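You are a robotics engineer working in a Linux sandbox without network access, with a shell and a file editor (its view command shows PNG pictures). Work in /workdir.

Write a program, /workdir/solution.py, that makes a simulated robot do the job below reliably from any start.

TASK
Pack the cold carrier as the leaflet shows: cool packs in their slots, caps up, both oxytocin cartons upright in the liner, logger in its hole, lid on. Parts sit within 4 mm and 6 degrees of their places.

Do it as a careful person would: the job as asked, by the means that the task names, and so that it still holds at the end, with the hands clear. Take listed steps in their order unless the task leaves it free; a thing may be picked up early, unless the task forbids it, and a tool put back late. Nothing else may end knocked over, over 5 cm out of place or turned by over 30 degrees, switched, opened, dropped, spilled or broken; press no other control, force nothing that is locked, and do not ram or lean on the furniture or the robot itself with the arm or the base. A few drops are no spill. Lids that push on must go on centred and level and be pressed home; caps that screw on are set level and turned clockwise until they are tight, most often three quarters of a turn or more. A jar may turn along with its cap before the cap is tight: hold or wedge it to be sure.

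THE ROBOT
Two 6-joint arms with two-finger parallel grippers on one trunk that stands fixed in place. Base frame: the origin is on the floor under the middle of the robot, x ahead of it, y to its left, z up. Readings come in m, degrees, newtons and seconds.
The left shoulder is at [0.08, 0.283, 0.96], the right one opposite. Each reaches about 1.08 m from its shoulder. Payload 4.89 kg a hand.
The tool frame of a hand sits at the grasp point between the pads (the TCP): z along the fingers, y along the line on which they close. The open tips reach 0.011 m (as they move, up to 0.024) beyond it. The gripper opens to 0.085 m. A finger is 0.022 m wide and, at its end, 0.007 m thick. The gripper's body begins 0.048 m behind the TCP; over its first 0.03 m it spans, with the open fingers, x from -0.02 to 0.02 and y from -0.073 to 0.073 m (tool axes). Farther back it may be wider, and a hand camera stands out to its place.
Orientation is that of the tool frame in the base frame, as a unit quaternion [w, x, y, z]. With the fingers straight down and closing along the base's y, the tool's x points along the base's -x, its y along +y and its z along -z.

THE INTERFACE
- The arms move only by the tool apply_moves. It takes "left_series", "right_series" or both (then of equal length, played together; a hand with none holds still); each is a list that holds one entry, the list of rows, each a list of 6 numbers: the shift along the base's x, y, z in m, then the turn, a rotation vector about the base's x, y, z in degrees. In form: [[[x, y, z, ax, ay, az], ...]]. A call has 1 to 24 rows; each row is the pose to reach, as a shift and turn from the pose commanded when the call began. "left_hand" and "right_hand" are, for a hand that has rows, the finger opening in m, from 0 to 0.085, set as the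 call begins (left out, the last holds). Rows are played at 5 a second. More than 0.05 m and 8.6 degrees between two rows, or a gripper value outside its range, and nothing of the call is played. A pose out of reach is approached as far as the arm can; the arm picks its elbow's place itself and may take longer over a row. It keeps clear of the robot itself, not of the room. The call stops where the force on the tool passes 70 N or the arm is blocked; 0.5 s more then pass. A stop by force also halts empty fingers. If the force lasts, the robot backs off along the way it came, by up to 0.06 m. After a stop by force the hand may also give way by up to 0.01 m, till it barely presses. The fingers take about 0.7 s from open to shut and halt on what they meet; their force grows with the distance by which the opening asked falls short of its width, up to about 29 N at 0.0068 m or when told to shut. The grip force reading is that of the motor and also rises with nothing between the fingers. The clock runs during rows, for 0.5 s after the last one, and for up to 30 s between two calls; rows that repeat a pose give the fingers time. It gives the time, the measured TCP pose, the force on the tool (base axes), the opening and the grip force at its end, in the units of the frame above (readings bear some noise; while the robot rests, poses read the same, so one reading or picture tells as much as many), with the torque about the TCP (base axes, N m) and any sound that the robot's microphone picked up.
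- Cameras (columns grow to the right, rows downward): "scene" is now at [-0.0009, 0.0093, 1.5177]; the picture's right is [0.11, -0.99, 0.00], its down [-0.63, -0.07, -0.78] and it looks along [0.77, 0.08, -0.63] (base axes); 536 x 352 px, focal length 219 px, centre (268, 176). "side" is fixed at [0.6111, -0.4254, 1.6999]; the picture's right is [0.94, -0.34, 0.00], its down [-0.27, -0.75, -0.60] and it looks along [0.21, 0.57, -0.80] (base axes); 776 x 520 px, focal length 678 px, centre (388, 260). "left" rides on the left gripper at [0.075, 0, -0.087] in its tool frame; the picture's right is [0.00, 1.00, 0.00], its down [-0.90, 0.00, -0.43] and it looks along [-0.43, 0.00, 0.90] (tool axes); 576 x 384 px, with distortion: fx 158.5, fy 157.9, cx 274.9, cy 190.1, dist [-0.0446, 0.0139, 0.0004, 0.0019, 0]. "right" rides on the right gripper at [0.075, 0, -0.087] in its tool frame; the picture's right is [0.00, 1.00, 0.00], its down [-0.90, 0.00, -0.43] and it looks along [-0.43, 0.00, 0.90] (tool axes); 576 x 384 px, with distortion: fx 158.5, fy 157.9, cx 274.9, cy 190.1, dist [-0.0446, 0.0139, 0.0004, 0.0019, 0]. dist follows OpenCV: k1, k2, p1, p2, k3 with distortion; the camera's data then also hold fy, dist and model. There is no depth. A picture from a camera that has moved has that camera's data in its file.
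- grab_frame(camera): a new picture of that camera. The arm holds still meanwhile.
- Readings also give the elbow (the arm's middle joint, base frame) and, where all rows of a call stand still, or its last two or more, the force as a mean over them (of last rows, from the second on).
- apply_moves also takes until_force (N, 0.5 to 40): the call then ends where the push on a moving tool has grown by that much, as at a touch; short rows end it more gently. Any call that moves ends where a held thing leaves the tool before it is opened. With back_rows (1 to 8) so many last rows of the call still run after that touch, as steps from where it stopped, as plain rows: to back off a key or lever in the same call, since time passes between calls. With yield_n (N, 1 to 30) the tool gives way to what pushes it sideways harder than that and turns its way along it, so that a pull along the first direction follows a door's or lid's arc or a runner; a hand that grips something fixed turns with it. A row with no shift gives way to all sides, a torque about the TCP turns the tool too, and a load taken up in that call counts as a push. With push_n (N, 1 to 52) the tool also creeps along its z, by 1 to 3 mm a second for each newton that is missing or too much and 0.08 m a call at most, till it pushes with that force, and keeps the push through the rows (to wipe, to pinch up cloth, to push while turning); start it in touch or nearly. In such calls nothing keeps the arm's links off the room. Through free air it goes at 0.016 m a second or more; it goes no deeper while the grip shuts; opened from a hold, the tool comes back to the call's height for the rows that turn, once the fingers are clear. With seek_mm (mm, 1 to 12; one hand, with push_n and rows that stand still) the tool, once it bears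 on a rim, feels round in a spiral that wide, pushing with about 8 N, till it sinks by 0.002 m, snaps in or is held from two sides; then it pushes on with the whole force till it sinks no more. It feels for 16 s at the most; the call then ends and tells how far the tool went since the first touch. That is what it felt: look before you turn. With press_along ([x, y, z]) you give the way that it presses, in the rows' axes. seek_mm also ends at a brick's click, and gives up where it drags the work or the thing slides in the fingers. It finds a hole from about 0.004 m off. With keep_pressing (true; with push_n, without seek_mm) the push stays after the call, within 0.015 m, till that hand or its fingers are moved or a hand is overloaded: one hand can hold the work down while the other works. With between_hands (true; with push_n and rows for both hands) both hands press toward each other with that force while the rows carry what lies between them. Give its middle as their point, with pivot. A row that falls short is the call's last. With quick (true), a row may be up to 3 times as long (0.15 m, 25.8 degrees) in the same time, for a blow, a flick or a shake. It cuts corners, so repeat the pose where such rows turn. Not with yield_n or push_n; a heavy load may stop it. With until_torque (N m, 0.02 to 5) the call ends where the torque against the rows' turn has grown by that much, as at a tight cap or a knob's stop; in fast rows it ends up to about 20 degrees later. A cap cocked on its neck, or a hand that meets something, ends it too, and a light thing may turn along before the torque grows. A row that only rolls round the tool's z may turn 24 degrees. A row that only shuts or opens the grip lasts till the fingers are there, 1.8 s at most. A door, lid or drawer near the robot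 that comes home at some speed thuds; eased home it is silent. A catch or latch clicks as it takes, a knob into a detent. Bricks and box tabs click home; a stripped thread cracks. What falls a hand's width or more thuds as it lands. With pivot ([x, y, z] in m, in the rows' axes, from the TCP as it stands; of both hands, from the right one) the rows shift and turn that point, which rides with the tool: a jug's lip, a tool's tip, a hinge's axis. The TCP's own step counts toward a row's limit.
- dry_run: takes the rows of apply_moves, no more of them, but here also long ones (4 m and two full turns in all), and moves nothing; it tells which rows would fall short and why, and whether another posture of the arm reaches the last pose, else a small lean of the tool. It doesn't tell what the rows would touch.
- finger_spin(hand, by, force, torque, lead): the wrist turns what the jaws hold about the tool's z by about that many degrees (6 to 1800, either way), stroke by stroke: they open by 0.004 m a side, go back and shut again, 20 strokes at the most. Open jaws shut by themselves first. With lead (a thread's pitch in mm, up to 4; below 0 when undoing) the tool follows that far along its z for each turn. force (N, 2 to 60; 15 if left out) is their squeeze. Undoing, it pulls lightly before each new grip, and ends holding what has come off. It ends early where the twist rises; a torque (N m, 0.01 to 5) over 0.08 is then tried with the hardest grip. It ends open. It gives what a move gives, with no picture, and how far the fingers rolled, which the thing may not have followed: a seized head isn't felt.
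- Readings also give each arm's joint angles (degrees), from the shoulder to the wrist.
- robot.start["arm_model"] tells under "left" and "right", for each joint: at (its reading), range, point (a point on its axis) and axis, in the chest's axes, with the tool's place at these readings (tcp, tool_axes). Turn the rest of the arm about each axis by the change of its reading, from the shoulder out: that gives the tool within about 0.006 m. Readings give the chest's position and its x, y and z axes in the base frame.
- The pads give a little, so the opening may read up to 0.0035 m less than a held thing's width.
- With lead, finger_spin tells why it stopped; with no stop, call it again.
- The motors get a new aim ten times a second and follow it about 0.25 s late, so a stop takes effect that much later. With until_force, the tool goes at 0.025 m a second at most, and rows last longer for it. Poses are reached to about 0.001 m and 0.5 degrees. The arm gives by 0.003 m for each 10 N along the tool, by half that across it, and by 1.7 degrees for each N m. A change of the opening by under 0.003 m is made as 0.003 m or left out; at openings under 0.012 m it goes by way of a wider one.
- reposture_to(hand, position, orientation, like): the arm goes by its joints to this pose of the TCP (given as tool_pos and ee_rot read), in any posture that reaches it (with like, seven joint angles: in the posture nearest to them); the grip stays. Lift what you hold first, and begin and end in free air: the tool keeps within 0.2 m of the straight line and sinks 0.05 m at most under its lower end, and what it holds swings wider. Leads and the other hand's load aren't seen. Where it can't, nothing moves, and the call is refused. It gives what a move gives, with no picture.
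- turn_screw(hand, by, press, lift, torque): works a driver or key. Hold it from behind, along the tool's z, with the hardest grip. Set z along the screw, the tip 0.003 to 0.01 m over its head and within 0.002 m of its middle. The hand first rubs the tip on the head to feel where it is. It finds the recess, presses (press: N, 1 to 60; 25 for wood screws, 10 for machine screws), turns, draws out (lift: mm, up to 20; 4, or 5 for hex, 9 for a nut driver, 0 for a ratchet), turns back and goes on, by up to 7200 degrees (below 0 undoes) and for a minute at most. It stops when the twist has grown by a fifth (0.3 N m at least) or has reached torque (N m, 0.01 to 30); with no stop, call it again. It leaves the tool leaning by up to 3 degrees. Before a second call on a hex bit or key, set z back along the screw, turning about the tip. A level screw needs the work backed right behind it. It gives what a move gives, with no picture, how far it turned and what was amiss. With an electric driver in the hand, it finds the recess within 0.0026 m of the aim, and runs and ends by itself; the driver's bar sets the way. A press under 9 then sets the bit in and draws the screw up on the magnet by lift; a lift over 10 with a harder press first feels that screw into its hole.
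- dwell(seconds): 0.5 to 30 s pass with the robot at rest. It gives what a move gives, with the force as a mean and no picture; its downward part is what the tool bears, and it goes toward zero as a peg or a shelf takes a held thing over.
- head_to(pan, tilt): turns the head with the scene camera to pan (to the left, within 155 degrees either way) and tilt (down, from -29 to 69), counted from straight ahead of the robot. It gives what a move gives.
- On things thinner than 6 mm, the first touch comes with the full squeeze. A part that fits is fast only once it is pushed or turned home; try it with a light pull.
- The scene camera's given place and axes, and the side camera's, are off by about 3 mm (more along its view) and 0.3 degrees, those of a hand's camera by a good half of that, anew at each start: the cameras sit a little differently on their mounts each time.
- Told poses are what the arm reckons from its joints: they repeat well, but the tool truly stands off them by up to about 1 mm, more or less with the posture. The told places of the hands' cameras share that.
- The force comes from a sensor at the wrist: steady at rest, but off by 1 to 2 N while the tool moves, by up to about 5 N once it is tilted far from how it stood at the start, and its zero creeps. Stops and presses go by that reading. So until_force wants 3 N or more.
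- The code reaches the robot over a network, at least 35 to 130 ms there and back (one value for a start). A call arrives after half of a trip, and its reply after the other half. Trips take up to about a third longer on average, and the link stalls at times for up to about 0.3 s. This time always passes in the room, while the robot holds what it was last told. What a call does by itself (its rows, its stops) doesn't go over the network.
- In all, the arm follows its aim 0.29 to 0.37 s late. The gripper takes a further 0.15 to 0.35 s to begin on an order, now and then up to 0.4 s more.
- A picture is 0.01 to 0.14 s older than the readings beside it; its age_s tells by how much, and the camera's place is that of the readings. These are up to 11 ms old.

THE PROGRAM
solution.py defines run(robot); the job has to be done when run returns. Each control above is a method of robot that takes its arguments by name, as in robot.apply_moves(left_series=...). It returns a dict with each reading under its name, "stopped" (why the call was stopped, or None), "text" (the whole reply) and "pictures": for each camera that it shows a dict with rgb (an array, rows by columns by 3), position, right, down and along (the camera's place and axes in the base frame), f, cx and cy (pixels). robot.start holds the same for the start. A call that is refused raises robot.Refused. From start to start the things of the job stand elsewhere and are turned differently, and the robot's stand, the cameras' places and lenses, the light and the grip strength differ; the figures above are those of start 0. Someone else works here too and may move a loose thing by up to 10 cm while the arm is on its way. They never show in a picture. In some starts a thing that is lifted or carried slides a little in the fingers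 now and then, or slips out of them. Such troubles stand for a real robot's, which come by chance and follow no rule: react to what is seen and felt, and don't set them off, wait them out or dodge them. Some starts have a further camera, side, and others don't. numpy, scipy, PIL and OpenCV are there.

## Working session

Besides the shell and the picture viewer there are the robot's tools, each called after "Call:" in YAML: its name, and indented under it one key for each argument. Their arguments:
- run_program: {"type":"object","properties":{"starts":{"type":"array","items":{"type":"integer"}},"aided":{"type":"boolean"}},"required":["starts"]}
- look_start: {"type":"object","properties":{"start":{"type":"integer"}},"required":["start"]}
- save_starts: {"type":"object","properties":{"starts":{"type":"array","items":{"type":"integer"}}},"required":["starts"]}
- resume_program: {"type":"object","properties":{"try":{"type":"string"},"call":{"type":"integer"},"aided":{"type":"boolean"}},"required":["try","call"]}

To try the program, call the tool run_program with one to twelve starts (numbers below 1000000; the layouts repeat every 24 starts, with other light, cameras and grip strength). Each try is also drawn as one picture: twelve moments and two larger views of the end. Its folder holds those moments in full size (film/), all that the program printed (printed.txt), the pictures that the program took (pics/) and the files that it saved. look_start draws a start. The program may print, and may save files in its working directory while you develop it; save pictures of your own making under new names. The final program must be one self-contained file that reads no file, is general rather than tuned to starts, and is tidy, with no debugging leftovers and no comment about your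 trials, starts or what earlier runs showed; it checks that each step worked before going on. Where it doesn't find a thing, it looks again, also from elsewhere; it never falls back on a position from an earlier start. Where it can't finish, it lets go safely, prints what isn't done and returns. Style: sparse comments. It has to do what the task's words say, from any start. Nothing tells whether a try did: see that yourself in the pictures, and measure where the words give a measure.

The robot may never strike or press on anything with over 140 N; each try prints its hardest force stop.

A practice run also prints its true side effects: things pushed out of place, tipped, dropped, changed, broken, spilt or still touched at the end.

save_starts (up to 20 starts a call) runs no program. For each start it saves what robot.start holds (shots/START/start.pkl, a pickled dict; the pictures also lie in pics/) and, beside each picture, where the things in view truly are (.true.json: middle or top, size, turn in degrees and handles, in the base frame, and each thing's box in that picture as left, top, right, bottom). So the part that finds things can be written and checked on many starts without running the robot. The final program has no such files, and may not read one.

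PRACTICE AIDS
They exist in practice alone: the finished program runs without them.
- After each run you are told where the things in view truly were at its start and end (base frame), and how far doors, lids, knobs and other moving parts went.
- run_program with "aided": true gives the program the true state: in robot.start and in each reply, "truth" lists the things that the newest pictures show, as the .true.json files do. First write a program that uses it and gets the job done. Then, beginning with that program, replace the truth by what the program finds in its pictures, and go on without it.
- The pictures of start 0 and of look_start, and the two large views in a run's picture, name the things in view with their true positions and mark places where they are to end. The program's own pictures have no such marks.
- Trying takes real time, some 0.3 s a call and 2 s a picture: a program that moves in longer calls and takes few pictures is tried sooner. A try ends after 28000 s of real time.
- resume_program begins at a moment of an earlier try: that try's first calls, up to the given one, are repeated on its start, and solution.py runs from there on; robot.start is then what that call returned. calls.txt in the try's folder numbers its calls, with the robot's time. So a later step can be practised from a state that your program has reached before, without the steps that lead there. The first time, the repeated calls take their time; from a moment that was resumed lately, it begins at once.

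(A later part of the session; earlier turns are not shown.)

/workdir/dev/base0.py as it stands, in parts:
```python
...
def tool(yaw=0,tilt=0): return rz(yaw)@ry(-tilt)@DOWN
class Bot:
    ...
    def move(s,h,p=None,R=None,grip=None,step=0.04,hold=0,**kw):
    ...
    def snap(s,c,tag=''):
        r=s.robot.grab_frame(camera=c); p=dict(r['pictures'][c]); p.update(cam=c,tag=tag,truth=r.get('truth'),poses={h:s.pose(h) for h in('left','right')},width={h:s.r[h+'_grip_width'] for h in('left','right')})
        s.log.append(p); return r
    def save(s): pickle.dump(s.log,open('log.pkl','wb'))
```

```bash
cd /workdir; ls runs/004_start0 runs/004_start0/pics | head -80; cut -c1-330 runs/004_start0/printed.txt | head -90; head -5 runs/004_start0/calls.txt | cut -c1-300
```

```text
runs/004_start0:
calls.txt
film
film.png
log.pkl
pics
printed.txt
solution.py

runs/004_start0/pics:
000_left.json
000_left.png
000_right.json
000_right.png
000_scene.json
000_scene.png
000_side.json
000_side.png
003_left.json
003_left.png
006_left.json
006_left.png
008_left.json
008_left.png
010_left.json
010_left.png
013_left.json
013_left.png
015_left.json
015_left.png
018_left.json
018_left.png
020_left.json
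020_left.png
024_left.json
024_left.png
026_left.json
026_left.png
028_left.json
028_left.png
031_left.json
031_left.png
032_side.json
032_side.png
033_scene.json
033_scene.png
037_right.json
037_right.png
039_right.json
039_right.png
041_right.json
041_right.png
043_right.json
043_right.png
044_side.json
044_side.png
/workdir/runs/004_start0 ['.link', 'solution.py', 'printed.txt', 'pics'] ['Refused', '_answer', '_n', 'start']
{'name': 'cold carrier', 'centre': [0.738, 0.085, 0.897], 'size': [0.148, 0.148, 0.094], 'yaw': -84.0, 'tilt': 0, 'foot_top_z': [0.85, 0.944]}
right t 1.9 p [ 0.4999 -0.4002  1.15  ] err [-0.1 -0.2  0. ] [ 0.23 -0.11  0.  ] F [0.2, 0.6, 0.1] T [-0.08, 0.04, 0.0] w 0.0853 0.1 None
left t 4.2 p [0.7003 0.0992 1.1   ] err [ 0.3 -0.8  0. ] [0.11 0.11 0.  ] F [0.0, 0.3, -0.6] T [-0.04, -0.01, 0.0] w 0.0853 0.1 None
t: 4.2
left_tool_pos: [0.7003, 0.0992, 1.1]
left_ee_rot: [-0.001, 0.0, 1.0, 0.001]
left_wrist_force: [0.0, 0.3, -0.6]
left_wrist_torque: [-0.04, -0.01, 0.0]
left_grip_width: 0.0853
left_grasp_force: 0.1
left_joint angles: [15.9, 30.0, 0.0, 58.0, 87.8, 90.1, 15.9]
left_elbow: [0.2622, 0.3551, 1.328]
right_tool_pos: [0.4999, -0.3998, 1.1502]
right_ee_rot: [0.0, 0.0, 1.0, 0.0]
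right_wrist_force: [-0.1, 0.0, 0.0]
right_wrist_torque: [0.02, 0.0, 0.0]
right_grip_width: 0.0853
right_grasp_force: 0.0
right_joint angles: [-15.1, -9.8, 0.0, 97.9, 88.1, 90.0, -15.1]
right_elbow: [-0.0079, -0.3941, 1.379]
left joints allow a turn about the tool's z of: [190.0, -160.0]
chest position: [-0.0, 0.0001, 0.9601]
chest axes: [[1.0, -0.0001, 0.0], [0.0001, 1.0, 0.0], [0.0, 0.0, 1.0]]
head pan, tilt: [6.2, 39.1]
dict_keys(['stopped', 'text', 't', 'left_tool_pos', 'left_ee_rot', 'left_wrist_force', 'left_wrist_torque', 'left_grip_width', 'left_grasp_force', 'left_joint angles', 'left_elbow', 'right_tool_pos', 'right_ee_rot', 'right_wrist_force', 'right_wrist_torque', 'right_grip_width', 'right_grasp_force', 'right_joint angles', 'right_e
taken
dict_keys(['stopped', 'text', 'taken', 'truth', 'pictures'])
dict_keys(['stopped', 'text', 't', 'left_tool_pos', 'left_ee_rot', 'left_wrist_force', 'left_wrist_torque', 'left_grip_width', 'left_grasp_force', 'left_joint angles', 'left_elbow', 'right_tool_pos', 'right_ee_rot', 'right_wrist_force', 'right_wrist_torque', 'right_grip_width', 'right_grasp_force', 'right_joint angles', 'right_e
left t 6.0 p [0.7884 0.0847 1.    ] err [ 0.4 -0.3  0. ] [0.   0.11 0.  ] F [-0.6, 0.6, 0.2] T [-0.09, -0.08, 0.0] w 0.0853 0.0 None
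left t 8.3 p [0.7738 0.0495 1.0004] err [ 0.4 -0.1  0.4] [0.   0.   0.08] F [0.0, 0.4, 0.5] T [-0.07, 0.0, 0.0] w 0.0853 0.0 None
left t 10.5 p [0.7385 0.035  1.0001] err [0.5 0.  0.1] [-0.    0.16 -0.  ] F [0.5, 0.0, -0.4] T [0.0, 0.07, -0.01] w 0.0853 0.1 None
left t 14.9 p [0.774  0.12   1.0003] err [ 0.6 -0.4  0.3] [ 0.04 -0.11  0.03] F [0.0, 0.1, 0.2] T [-0.03, -0.02, 0.0] w 0.0853 0.1 None
left t 17.1 p [0.7378 0.1347 0.9999] err [-0.2 -0.3 -0.1] [-0.   -0.16  0.  ] F [0.4, 0.0, -0.2] T [0.0, 0.04, 0.0] w 0.0853 0.2 None
left t 20.6 p [0.7831 0.0846 0.9747] err [ 0.1 -0.4 -0.3] [0.11 0.23 0.11] F [0.0, 0.3, 0.4] T [-0.05, 0.01, 0.01] w 0.0853 0.0 None
left t 24.0 p [0.7385 0.1295 0.9751] err [ 0.5 -0.5  0.1] [-0.08 -0.08  0.  ] F [0.3, -0.1, 0.2] T [0.01, 0.03, 0.0] w 0.0853 0.0 None
left t 27.2 p [0.7005 0.2002 1.0498] err [ 0.5  0.2 -0.2] [-0.11 -0.11  0.11] F [-0.4, 0.1, -0.1] T [-0.02, -0.07, -0.01] w 0.0853 0.0 None
left t 28.3 p [0.7003 0.2394 1.01  ] err [ 0.3 -0.6  0. ] [-0.11  0.    0.23] F [0.1, 0.0, 0.0] T [0.0, 0.01, 0.01] w 0.0853 0.1 None
left t 29.5 p [0.7598 0.24   1.0097] err [-0.2  0.  -0.3] [0.   0.   0.23] F [-0.2, -0.1, 0.0] T [-0.01, -0.03, 0.0] w 0.0853 0.1 None
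left t 30.9 p [0.8198 0.2395 1.0102] err [-0.2 -0.5  0.2] [0.   0.   0.23] F [-0.1, -0.2, 0.0] T [0.02, -0.03, 0.01] w 0.0853 0.0 None
left t 32.5 p [0.8802 0.125  1.0204] err [0.2 0.  0.4] [ 0.32 -0.04  0.17] F [-1.5, 0.5, 0.4] T [-0.09, -0.18, -0.01] w 0.0853 0.1 None
left t 35.5 p [0.6001 0.3586 1.15  ] err [ 0.1 -1.4  0. ] [ 0.   -0.23  0.  ] F [0.6, 0.0, 0.3] T [0.01, 0.05, 0.0] w 0.0853 0.0 None
right t 38.2 p [ 0.72   -0.099   1.0496] err [ 0.   1.  -0.4] [-0.11  0.11  0.  ] F [0.1, -0.5, 0.0] T [0.09, 0.0, 0.0] w 0.0853 0.0 None
right t 39.4 p [ 0.7496 -0.0795  1.0005] err [-0.4  0.5  0.5] [0. 0. 0.] F [-0.1, 0.2, 0.1] T [-0.03, 0.0, 0.01] w 0.0853 0.1 None
right t 40.9 p [ 0.8295 -0.1294  1.0001] err [-0.5  0.6  0.1] [0.11 0.   0.  ] F [-0.4, 0.0, 0.1] T [-0.02, -0.04, 0.0] w 0.0853 0.1 None
right t 42.5 p [ 0.8991 -0.0704  1.0208] err [-0.9 -0.4  0.8] [0.22 0.18 0.05] F [0.6, -1.5, 0.3] T [0.18, 0.08, 0.09] w 0.0853 0.0 None
{'stopped': None, 'text': 'right hand would fall short: row 1, 2 (row 1: joint 3 at its end (1 is at the shoulder); short by 0.026 m and 0.0 degrees; no clear posture reaches the last pose from here)', 'right hand would fall short': 'row 1, 2 (row 1: joint 3 at its end (1 is at the shoulder); short by 0.026 m and 0.0 degrees; no
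1 1.9 s apply_moves
2 4.2 s apply_moves
3 4.3 s grab_frame
4 6.0 s apply_moves
5 6.1 s grab_frame
```

```bash
cd /workdir; cat > mont.py <<'E'
import sys, cv2, numpy as np
# mont.py out cols scale files...
out,cols,sc=sys.argv[1],int(sys.argv[2]),float(sys.argv[3])
ims=[]
for f in sys.argv[4:]:
    im=cv2.imread(f); im=cv2.resize(im,None,fx=sc,fy=sc,interpolation=cv2.INTER_CUBIC if sc>1 else cv2.INTER_AREA)
    cv2.putText(im,f.split('/')[-1],(4,14),0,0.5,(0,0,255),1); ims.append(im)
h=max(i.shape[0] for i in ims); w=max(i.shape[1] for i in ims)
ims=[cv2.copyMakeBorder(i,0,h-i.shape[0],0,w-i.shape[1],0) for i in ims]
while len(ims)%cols: ims.append(np.zeros_like(ims[0]))
cv2.imwrite(out,np.vstack([np.hstack(ims[i:i+cols]) for i in range(0,len(ims),cols)]))
E
P=runs/004_start0/pics; python3 mont.py view/a.png 3 1 $P/0{03,06,08,10,13,15,18,20,24}_left.png;  python3 mont.py view/b.png 3 1 $P/0{26,28,31}_left.png $P/0{37,39,41,43}_right.png; cat $P/006_left.json
```

```text
{"position": [0.7129, 0.0856, 1.0871], "right": [0.0001, 1.0, 0.0], "down": [0.9031, -0.0, 0.4297], "along": [0.4297, -0.0001, -0.9031], "f": 158.5, "cx": 274.9, "cy": 190.1, "fy": 157.9, "dist": [-0.0446, 0.0139, 0.0004, 0.0019, 0], "model": "radial", "age_s": 0.019}
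```

View /workdir/view/a.png

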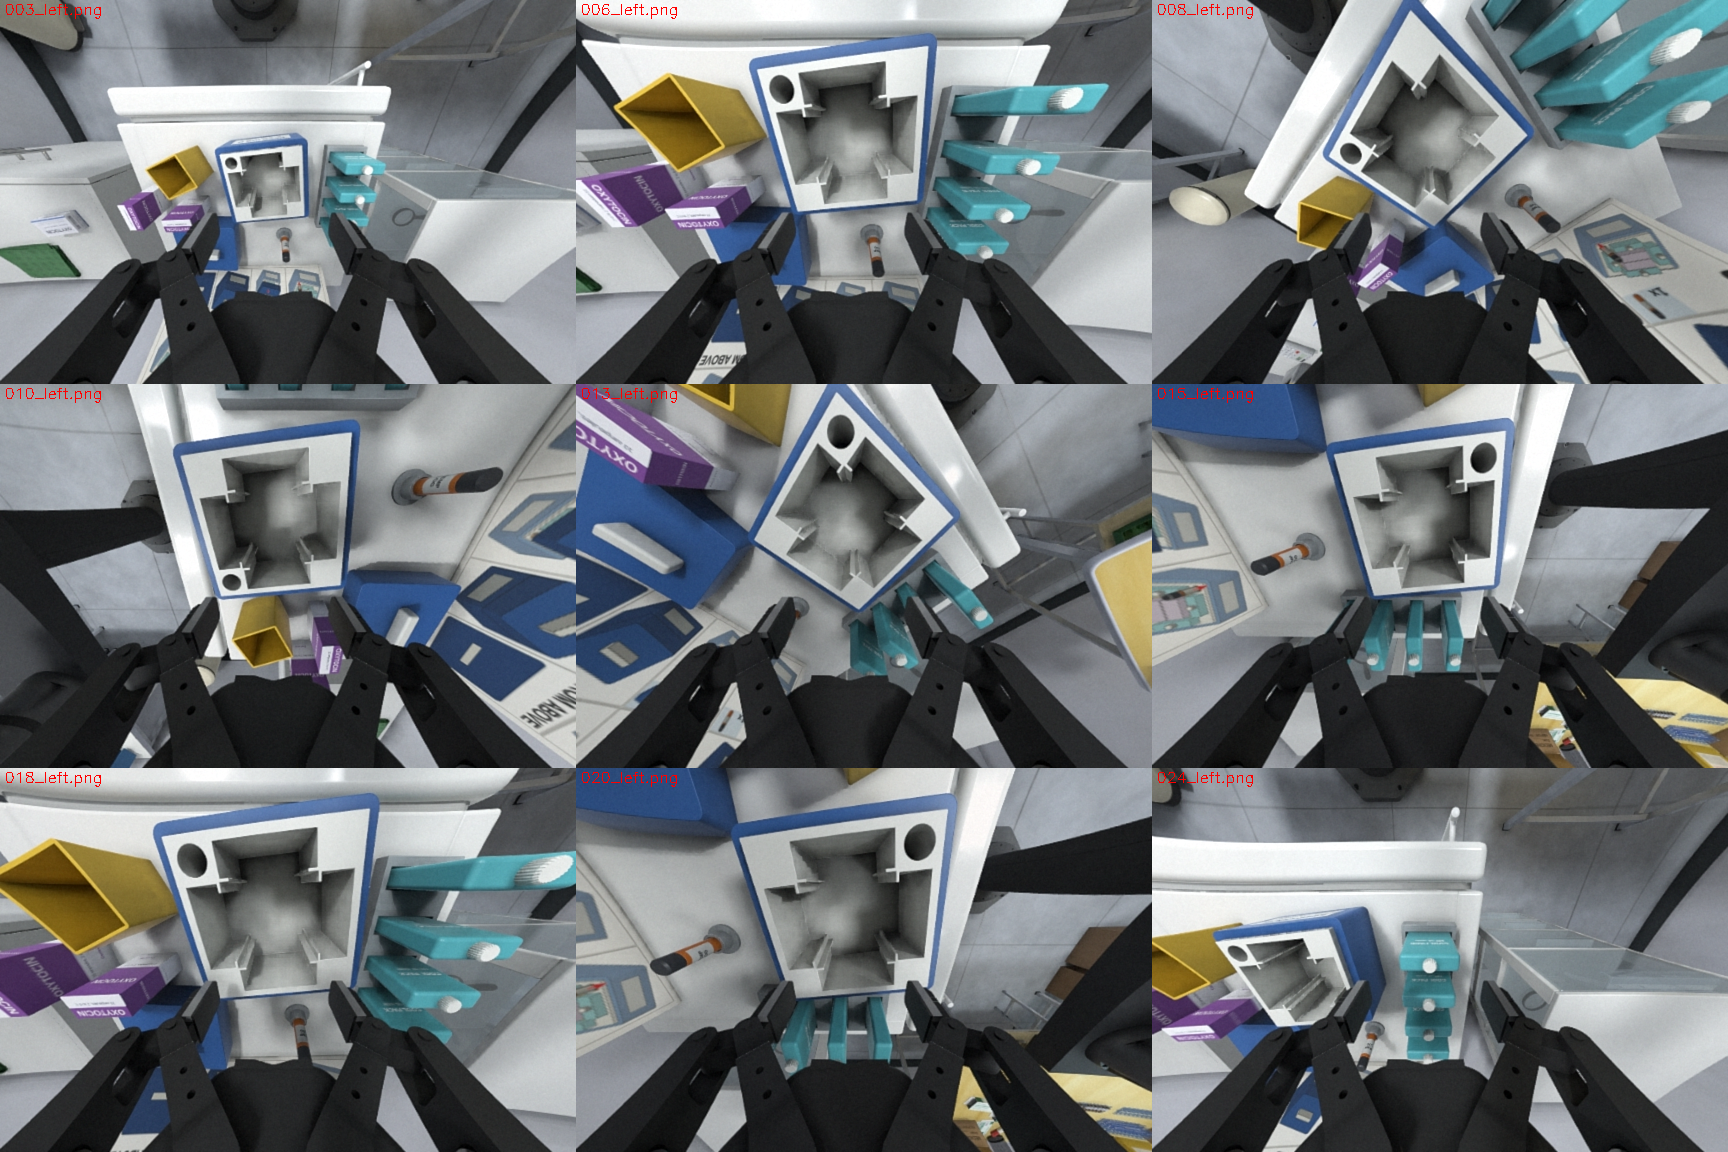

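View /workdir/view/b.png

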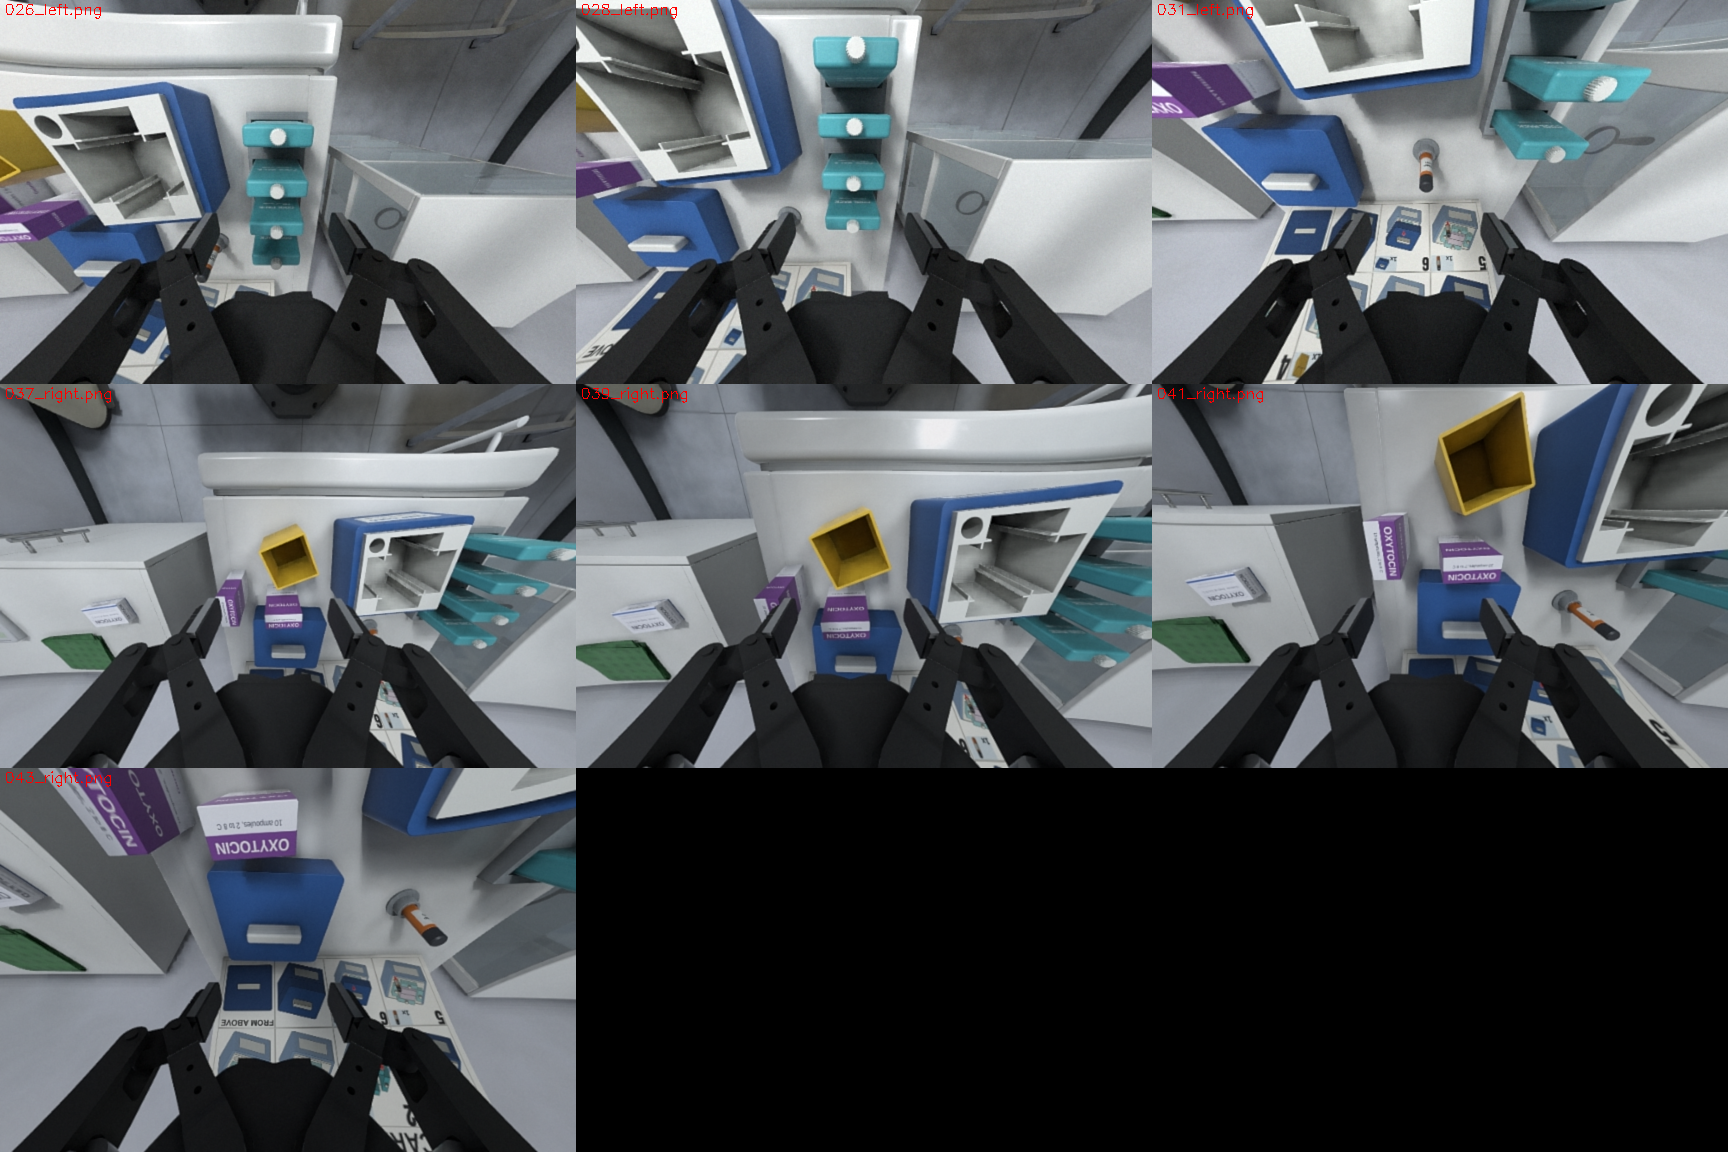

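```bash
cd /workdir; cat > dev/vt.py <<'E'
import numpy as np, cv2, pickle
from scipy.spatial.transform import Rotation as Rot
def rz(a): return Rot.from_euler('z',a,degrees=True).as_matrix()
def proj(p,X):
    d=np.asarray(X)-p['position']; z=d@p['along']; x=d@p['right']/z; y=d@p['down']/z
    if 'dist' in p:
        k1,k2,p1,p2,k3=p['dist']; r=x*x+y*y; k=1+k1*r+k2*r*r
        x,y=x*k+2*p1*x*y+p2*(r+2*x*x), y*k+p1*(r+2*y*y)+2*p2*x*y
    return np.stack([x*p['f']+p['cx'],y*p.get('fy',p['f'])+p['cy']],-1)
def ortho(p,o,ex,ey,hx,hy,res=2e-4,grid=0.01):
    xs=np.arange(-hx,hx+res/2,res); ys=np.arange(hy,-hy-res/2,-res)
    X=np.array(o)+xs[None,:,None]*np.array(ex)+ys[:,None,None]*np.array(ey)
    uv=proj(p,X).astype(np.float32)
    im=cv2.remap(p['rgb'][...,::-1].copy(),uv[...,0],uv[...,1],cv2.INTER_CUBIC)
    if grid:
        for g in np.arange(-int(hx/grid+1e-6),int(hx/grid+1e-6)+1)*grid:
            for h in np.arange(-int(hy/grid+1e-6),int(hy/grid+1e-6)+1)*grid:
                cv2.drawMarker(im,(int(round((g+hx)/res)),int(round((hy-h)/res))),(0,0,255),cv2.MARKER_CROSS,9 if abs(g)<1e-6 or abs(h)<1e-6 else 4,1)
    return im
def tile(ims,cols):
    ims=list(ims)
    h=max(i.shape[0] for i in ims); w=max(i.shape[1] for i in ims)
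    ims=[cv2.copyMakeBorder(i,0,h-i.shape[0],0,w-i.shape[1],0) for i in ims]
    while len(ims)%cols: ims.append(np.zeros_like(ims[0]))
    return np.vstack([np.hstack(ims[i:i+cols]) for i in range(0,len(ims),cols)])
E
cat > t.py <<'E'
import sys; sys.path.insert(0,'dev')
from vt import *
L=pickle.load(open('runs/004_start0/log.pkl','rb'))
R=rz(-84); o=[0.738,0.085,0.944]
C=[p for p in L if p['tag']=='carrier']
cv2.imwrite('view/a.png',tile([ortho(C[i],o,R[:,0],R[:,1],0.08,0.08) for i in (5,6,2,0)],2))
for p in L:
    if p['cam'] in('left','right'):
        q,Q=p['poses'][p['cam']]; print(np.round(Q.T@(p['position']-q)*1e3,2), np.round(Q.T@p['along'],4), np.round(Q.T@p['right'],4),p['age_s'])
E
python3 t.py
```

```text
[ 75.37   0.37 -86.75] [-4.306e-01 -6.000e-04  9.026e-01] [0.e+00 1.e+00 8.e-04] 0.04
[ 75.67   0.9  -86.95] [-4.315e-01 -1.000e-04  9.022e-01] [-1.e-04  1.e+00 -0.e+00] 0.019
[ 75.94   0.39 -86.7 ] [-4.302e-01 -2.000e-04  9.027e-01] [8.e-04 1.e+00 5.e-04] 0.029
[ 75.8   -0.65 -87.  ] [-0.4306  0.0014  0.9026] [ 1.0e-04  1.0e+00 -1.4e-03] 0.052
[ 74.44   1.03 -86.94] [-0.4294 -0.0014  0.9032] [-5.0e-04  1.0e+00  1.3e-03] 0.021
[ 74.7    0.15 -86.9 ] [-4.309e-01  3.000e-04  9.024e-01] [ 5.e-04  1.e+00 -1.e-04] 0.034
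[ 75.55   0.82 -86.9 ] [-4.312e-01  6.000e-04  9.022e-01] [ 1.e-04  1.e+00 -7.e-04] 0.025
[ 74.42   0.28 -86.9 ] [-4.309e-01 -5.000e-04  9.024e-01] [1.e-04 1.e+00 6.e-04] 0.026
[ 75.3    0.93 -86.9 ] [-0.4309  0.0011  0.9024] [ 3.e-04  1.e+00 -1.e-03] 0.028
[ 75.3   0.8 -86.8] [-4.310e-01  1.000e-04  9.023e-01] [3.e-04 1.e+00 0.e+00] 0.05
[ 74.9   0.8 -86.5] [-4.301e-01 -2.000e-04  9.028e-01] [-4.e-04  1.e+00  0.e+00] 0.038
[ 75.39   0.51 -86.89] [-0.4297 -0.0019  0.903 ] [-4.0e-04  1.0e+00  1.9e-03] 0.037
[ 74.87  -0.47 -86.65] [-0.4308  0.0013  0.9024] [ 0.001  1.    -0.001] 0.036
[ 74.3  -0.5 -86.3] [-4.296e-01  4.000e-04  9.030e-01] [0.0011 1.     0.    ] 0.024
[ 74.4   -0.93 -86.9 ] [-4.296e-01 -5.000e-04  9.030e-01] [6.e-04 1.e+00 9.e-04] 0.036
[ 75.33  -0.33 -86.3 ] [-4.306e-01 -3.000e-04  9.025e-01] [8.e-04 1.e+00 6.e-04] 0.025
```

View /workdir/view/a.png

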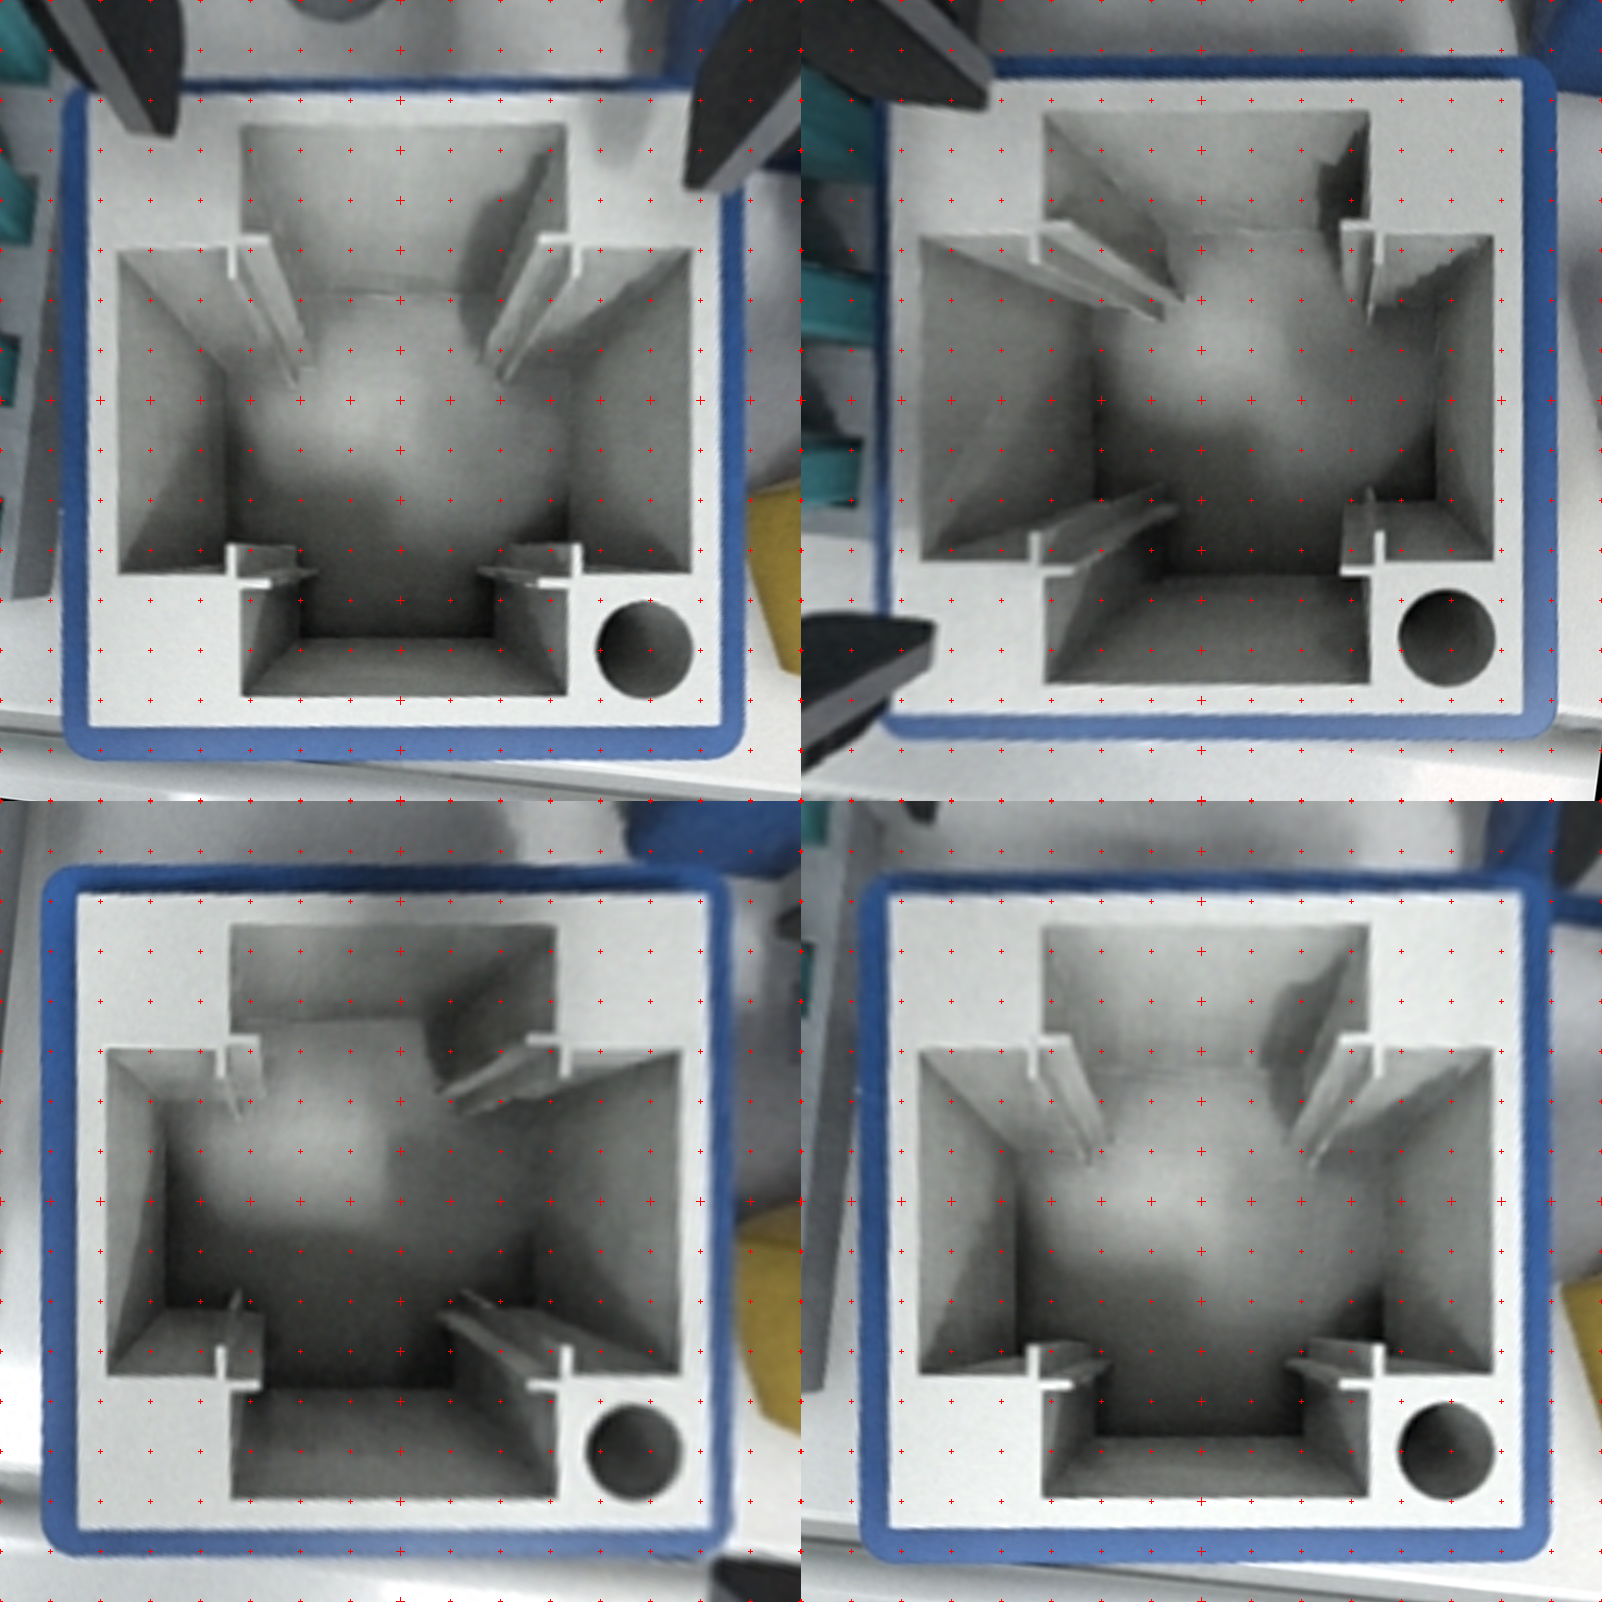

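```bash
cd /workdir; cat dev/base0.py > solution.py; cat >> solution.py <<'E'
def run(robot):
    b=Bot(robot); T={}
    for t in b.truth: T.setdefault(t['name'],[]).append(t)
    c=np.array(T['cold carrier'][0]['centre'])
    def look(h,p,R,tag):
        b.move(h,p,R,hold=4); b.snap(h,tag)
    b.move('right',[0.5,-0.4,1.15])
    b.move('left',[0.7,0.1,1.1])
    for i in range(5):
        b.r=robot.dwell(seconds=0.5); print(b.r['left_tool_pos'],b.r['left_ee_rot'],b.r['left_wrist_force'],b.r['left_wrist_torque'])
    b.snap('left','settled')
    for yaw,tilt,z in ((0,0,0.98),(0,0,1.05),(-90,0,1.0),(-150,0,1.0),(-150,-25,1.0),(-60,20,1.02),(0,25,1.03),(0,-20,1.0),(90,0,1.0),(160,0,1.0)):
        R=tool(yaw,tilt); look('left',[c[0],c[1],z]-R@np.array([0.045,0,0]),R,'carrier')
    b.move('left',[0.7,0.2,1.08],tool(0,0))
    look('left',[0.64,0.24,0.99],tool(0,35),'packs')
    look('left',[0.72,0.24,0.99],tool(0,10),'packs')
    look('left',[0.775,0.24,0.985],tool(0,0),'packs')
    look('left',[0.74,0.28,1.0],tool(-90,25),'packs')
    look('left',[0.76,0.23,0.99],tool(-90,0),'packs')
    look('left',[0.88,0.16,1.0],tool(-60,20),'logger')
    look('left',[0.90,0.135,0.97],tool(-20,25),'logger')
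    # gripper seen by the side camera
    b.move('left',[0.7,0.2,1.1],tool(0,0))
    b.move('left',[0.72,0.0,1.12],tool(-20,0),hold=3); b.snap('side','grip')
    b.move('left',None,tool(70,0),hold=3); b.snap('side','grip')
    b.move('left',None,None,grip=0.02,hold=6); b.snap('side','grip'); b.snap('left','fingers')
    b.move('left',None,tool(-110,0),grip=0.057,hold=3); b.snap('side','grip'); b.snap('left','fingers')
    # gripper seen by the other hand
    b.move('left',[0.5,0.08,1.12],tool(0,0),grip=0.085,hold=3)
    look('right',[0.5,-0.12,1.2],tool(90,60),'grip')
    b.move('left',None,tool(90,0),hold=3); b.snap('right','grip')
    b.move('left',None,None,grip=0.057,hold=6); b.snap('right','grip')
    b.move('left',None,None,grip=0.02,hold=6); b.snap('right','grip')
    b.move('left',None,tool(-90,0),hold=3); b.snap('right','grip')
    b.move('left',[0.55,0.4,1.15],tool(0,0),grip=0.085)
    b.move('right',[0.6,-0.15,1.1],tool(0,0))
    look('right',[0.68,-0.08,0.98],tool(0,20),'liner')
    look('right',[0.78,-0.08,0.98],tool(0,0),'liner')
    look('right',[0.73,-0.04,1.0],tool(90,0),'liner')
    look('right',[0.80,-0.16,0.99],tool(90,20),'carton')
    b.move('right',[0.8,-0.1,1.05],tool(0,20))
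    look('right',[0.92,-0.07,1.0],tool(0,25),'lid')
    b.move('right',[0.8,-0.15,1.05],tool(60,10))
    look('right',[0.92,-0.12,0.98],tool(70,30),'lid')
    b.move('right',[0.8,-0.15,1.05],tool(60,10))
    b.move('right',[0.8,-0.15,1.05],tool(180,-25))
    look('right',[0.9,-0.07,0.98],tool(180,-30),'lid')
    b.snap('side','grip')
    b.save()
E
```

```text
(no output)
```

Call:
run_program:
  starts: [0]
  aided: true

```text
start 0: the program ran to its end; ended at 147 s after 88 calls; force stops 0; side effects: none; picture: runs/005_start0/film.png
truly, at the start (base frame, m): cold carrier middle [0.738, 0.085, 0.897], turned -84.0 degrees; cool pack middle [0.703, 0.244, 0.907], turned -90.0 degrees; cool pack middle [0.755, 0.243, 0.907], turned -90.0 degrees; cool pack middle [0.807, 0.243, 0.907], turned -90.0 degrees; cool pack middle [0.859, 0.243, 0.907], turned -90.0 degrees; liner cup middle [0.723, -0.078, 0.893], turned -67.0 degrees; purple oxytocin carton middle [0.797, -0.17, 0.9], turned 2.0 degrees; purple oxytocin carton middle [0.815, -0.085, 0.9], turned -87.0 degrees; temperature logger middle [0.919, 0.125, 0.896], turned -118.0 degrees; carrier lid middle [0.932, -0.071, 0.886], turned -92.0 degrees; cool pack stand middle [0.781, 0.243, 0.862], turned -90.0 degrees
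truly, at the end (base frame, m): cold carrier middle [0.738, 0.085, 0.897], turned -84.0 degrees; cool pack middle [0.703, 0.244, 0.907], turned -90.0 degrees; cool pack middle [0.755, 0.243, 0.907], turned -90.0 degrees; cool pack middle [0.807, 0.243, 0.907], turned -90.0 degrees; cool pack middle [0.859, 0.243, 0.907], turned -90.0 degrees; liner cup middle [0.723, -0.078, 0.893], turned -67.0 degrees; purple oxytocin carton middle [0.797, -0.17, 0.9], turned 2.0 degrees; purple oxytocin carton middle [0.815, -0.085, 0.9], turned -87.0 degrees; temperature logger middle [0.919, 0.125, 0.896], turned -118.0 degrees; carrier lid middle [0.932, -0.071, 0.886], turned -92.0 degrees; leaflet middle [1.102, 0.032, 0.997], turned -89.0 degrees; logger stand middle [0.919, 0.125, 0.861], turned -118.0 degrees; cool pack stand middle [0.781, 0.243, 0.862], turned -90.0 degrees
t t 98.2 p [0.4998 0.0797 1.1196] err [-0.2 -0.3 -0.4] [ 0.16 -0.   -0.16] F [-0.1, 0.0, 0.0] T [0.0, 0.0, 0.02] w 0.0853 0.1 None
left t 100.8 p [0.4998 0.0797 1.1196] err [-0.2 -0.3 -0.4] [ 0.16 -0.   -0.16] F [-0.1, 0.0, 0.2] T [0.0, 0.0, 0.02] w 0.0571 0.1 None
left t 103.6 p [0.4998 0.0797 1.1196] err [-0.2 -0.3 -0.4] [ 0.16 -0.   -0.16] F [-0.1, 0.1, 0.4] T [-0.02, -0.01, 0.01] w 0.0204 0.1 None
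left t 106.8 p [0.4997 0.0795 1.1199] err [-0.3 -0.5 -0.1] [-0.23 -0.11  0.  ] F [0.1, -0.1, 0.5] T [0.02, 0.02, 0.01] w 0.0204 0.0 None
left t 110.5 p [0.4996 0.0792 1.12  ] err [-0.4 -0.8  0. ] [-0.    0.16  0.16] F [-0.3, -0.2, 0.5] T [0.04, -0.03, -0.01] w 0.0204 0.1 None
left t 113.8 p [0.5501 0.4    1.1497] err [ 0.1  0.  -0.3] [-0.11 -0.11 -0.11] F [0.1, -0.5, 0.2] T [0.06, 0.01, 0.0] w 0.0853 0.1 None
right t 117.3 p [ 0.5996 -0.1501  1.1002] err [-0.4 -0.1  0.2] [-0.23  0.   -0.11] F [-0.4, 0.0, -0.3] T [0.0, -0.05, 0.01] w 0.0853 0.1 None
right t 119.8 p [ 0.6797 -0.0798  0.9801] err [-0.3  0.2  0.1] [ 0.15  0.19 -0.21] F [0.5, -1.2, 0.0] T [0.16, 0.07, 0.06] w 0.0853 0.1 None
right t 122.0 p [ 0.78   -0.0797  0.9802] err [0.  0.3 0.2] [0.23 0.11 0.11] F [0.1, -0.5, -0.2] T [0.07, 0.02, 0.0] w 0.0853 0.1 None
right t 126.1 p [ 0.7296 -0.04    1.0003] err [-0.4  0.   0.3] [0. 0. 0.] F [0.1, -0.3, -0.6] T [0.05, 0.03, 0.01] w 0.0853 0.0 None
right t 128.5 p [ 0.8    -0.1601  0.9901] err [ 0.  -0.1  0.1] [0.03 0.15 0.11] F [-0.6, -0.2, 0.7] T [-0.04, -0.08, -0.02] w 0.0853 0.1 None
right t 131.8 p [ 0.8001 -0.0999  1.0495] err [ 0.1  0.1 -0.5] [-0.11  0.19 -0.02] F [0.8, -1.2, -0.1] T [0.18, 0.1, 0.05] w 0.0853 0.1 None
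right t 134.1 p [ 0.9195 -0.07    1.    ] err [-0.5  0.   0. ] [-0.25 -0.07  0.06] F [0.7, -1.2, 0.5] T [0.15, 0.11, 0.07] w 0.0853 0.1 None
right t 136.5 p [ 0.7999 -0.1501  1.0495] err [-0.1 -0.1 -0.5] [ 0.18 -0.24  0.12] F [0.0, -0.3, -0.1] T [0.03, 0.01, 0.01] w 0.0853 0.1 None
right t 138.8 p [ 0.9198 -0.1199  0.9802] err [-0.2  0.1  0.2] [-0.09 -0.2   0.05] F [-0.3, -1.3, 1.4] T [0.02, 0.0, 0.01] w 0.0853 0.0 None
right t 140.4 p [ 0.8002 -0.1499  1.0498] err [ 0.2  0.1 -0.2] [ 0.19 -0.22 -0.03] F [0.4, -0.5, -0.1] T [0.04, 0.08, 0.03] w 0.0853 0.2 None
right t 144.4 p [ 0.7999 -0.1502  1.0502] err [-0.1 -0.2  0.2] [-0.25 -0.07  0.06] F [0.6, -0.8, 0.1] T [0.12, 0.08, 0.05] w 0.0853 0.2 None
right t 146.7 p [ 0.8992 -0.0699  0.9795] err [-0.8  0.1 -0.5] [ 0.25 -0.02 -0.05] F [1.1, -1.9, 0.5] T [0.24, 0.16, 0.14] w 0.0853 0.1 None
```

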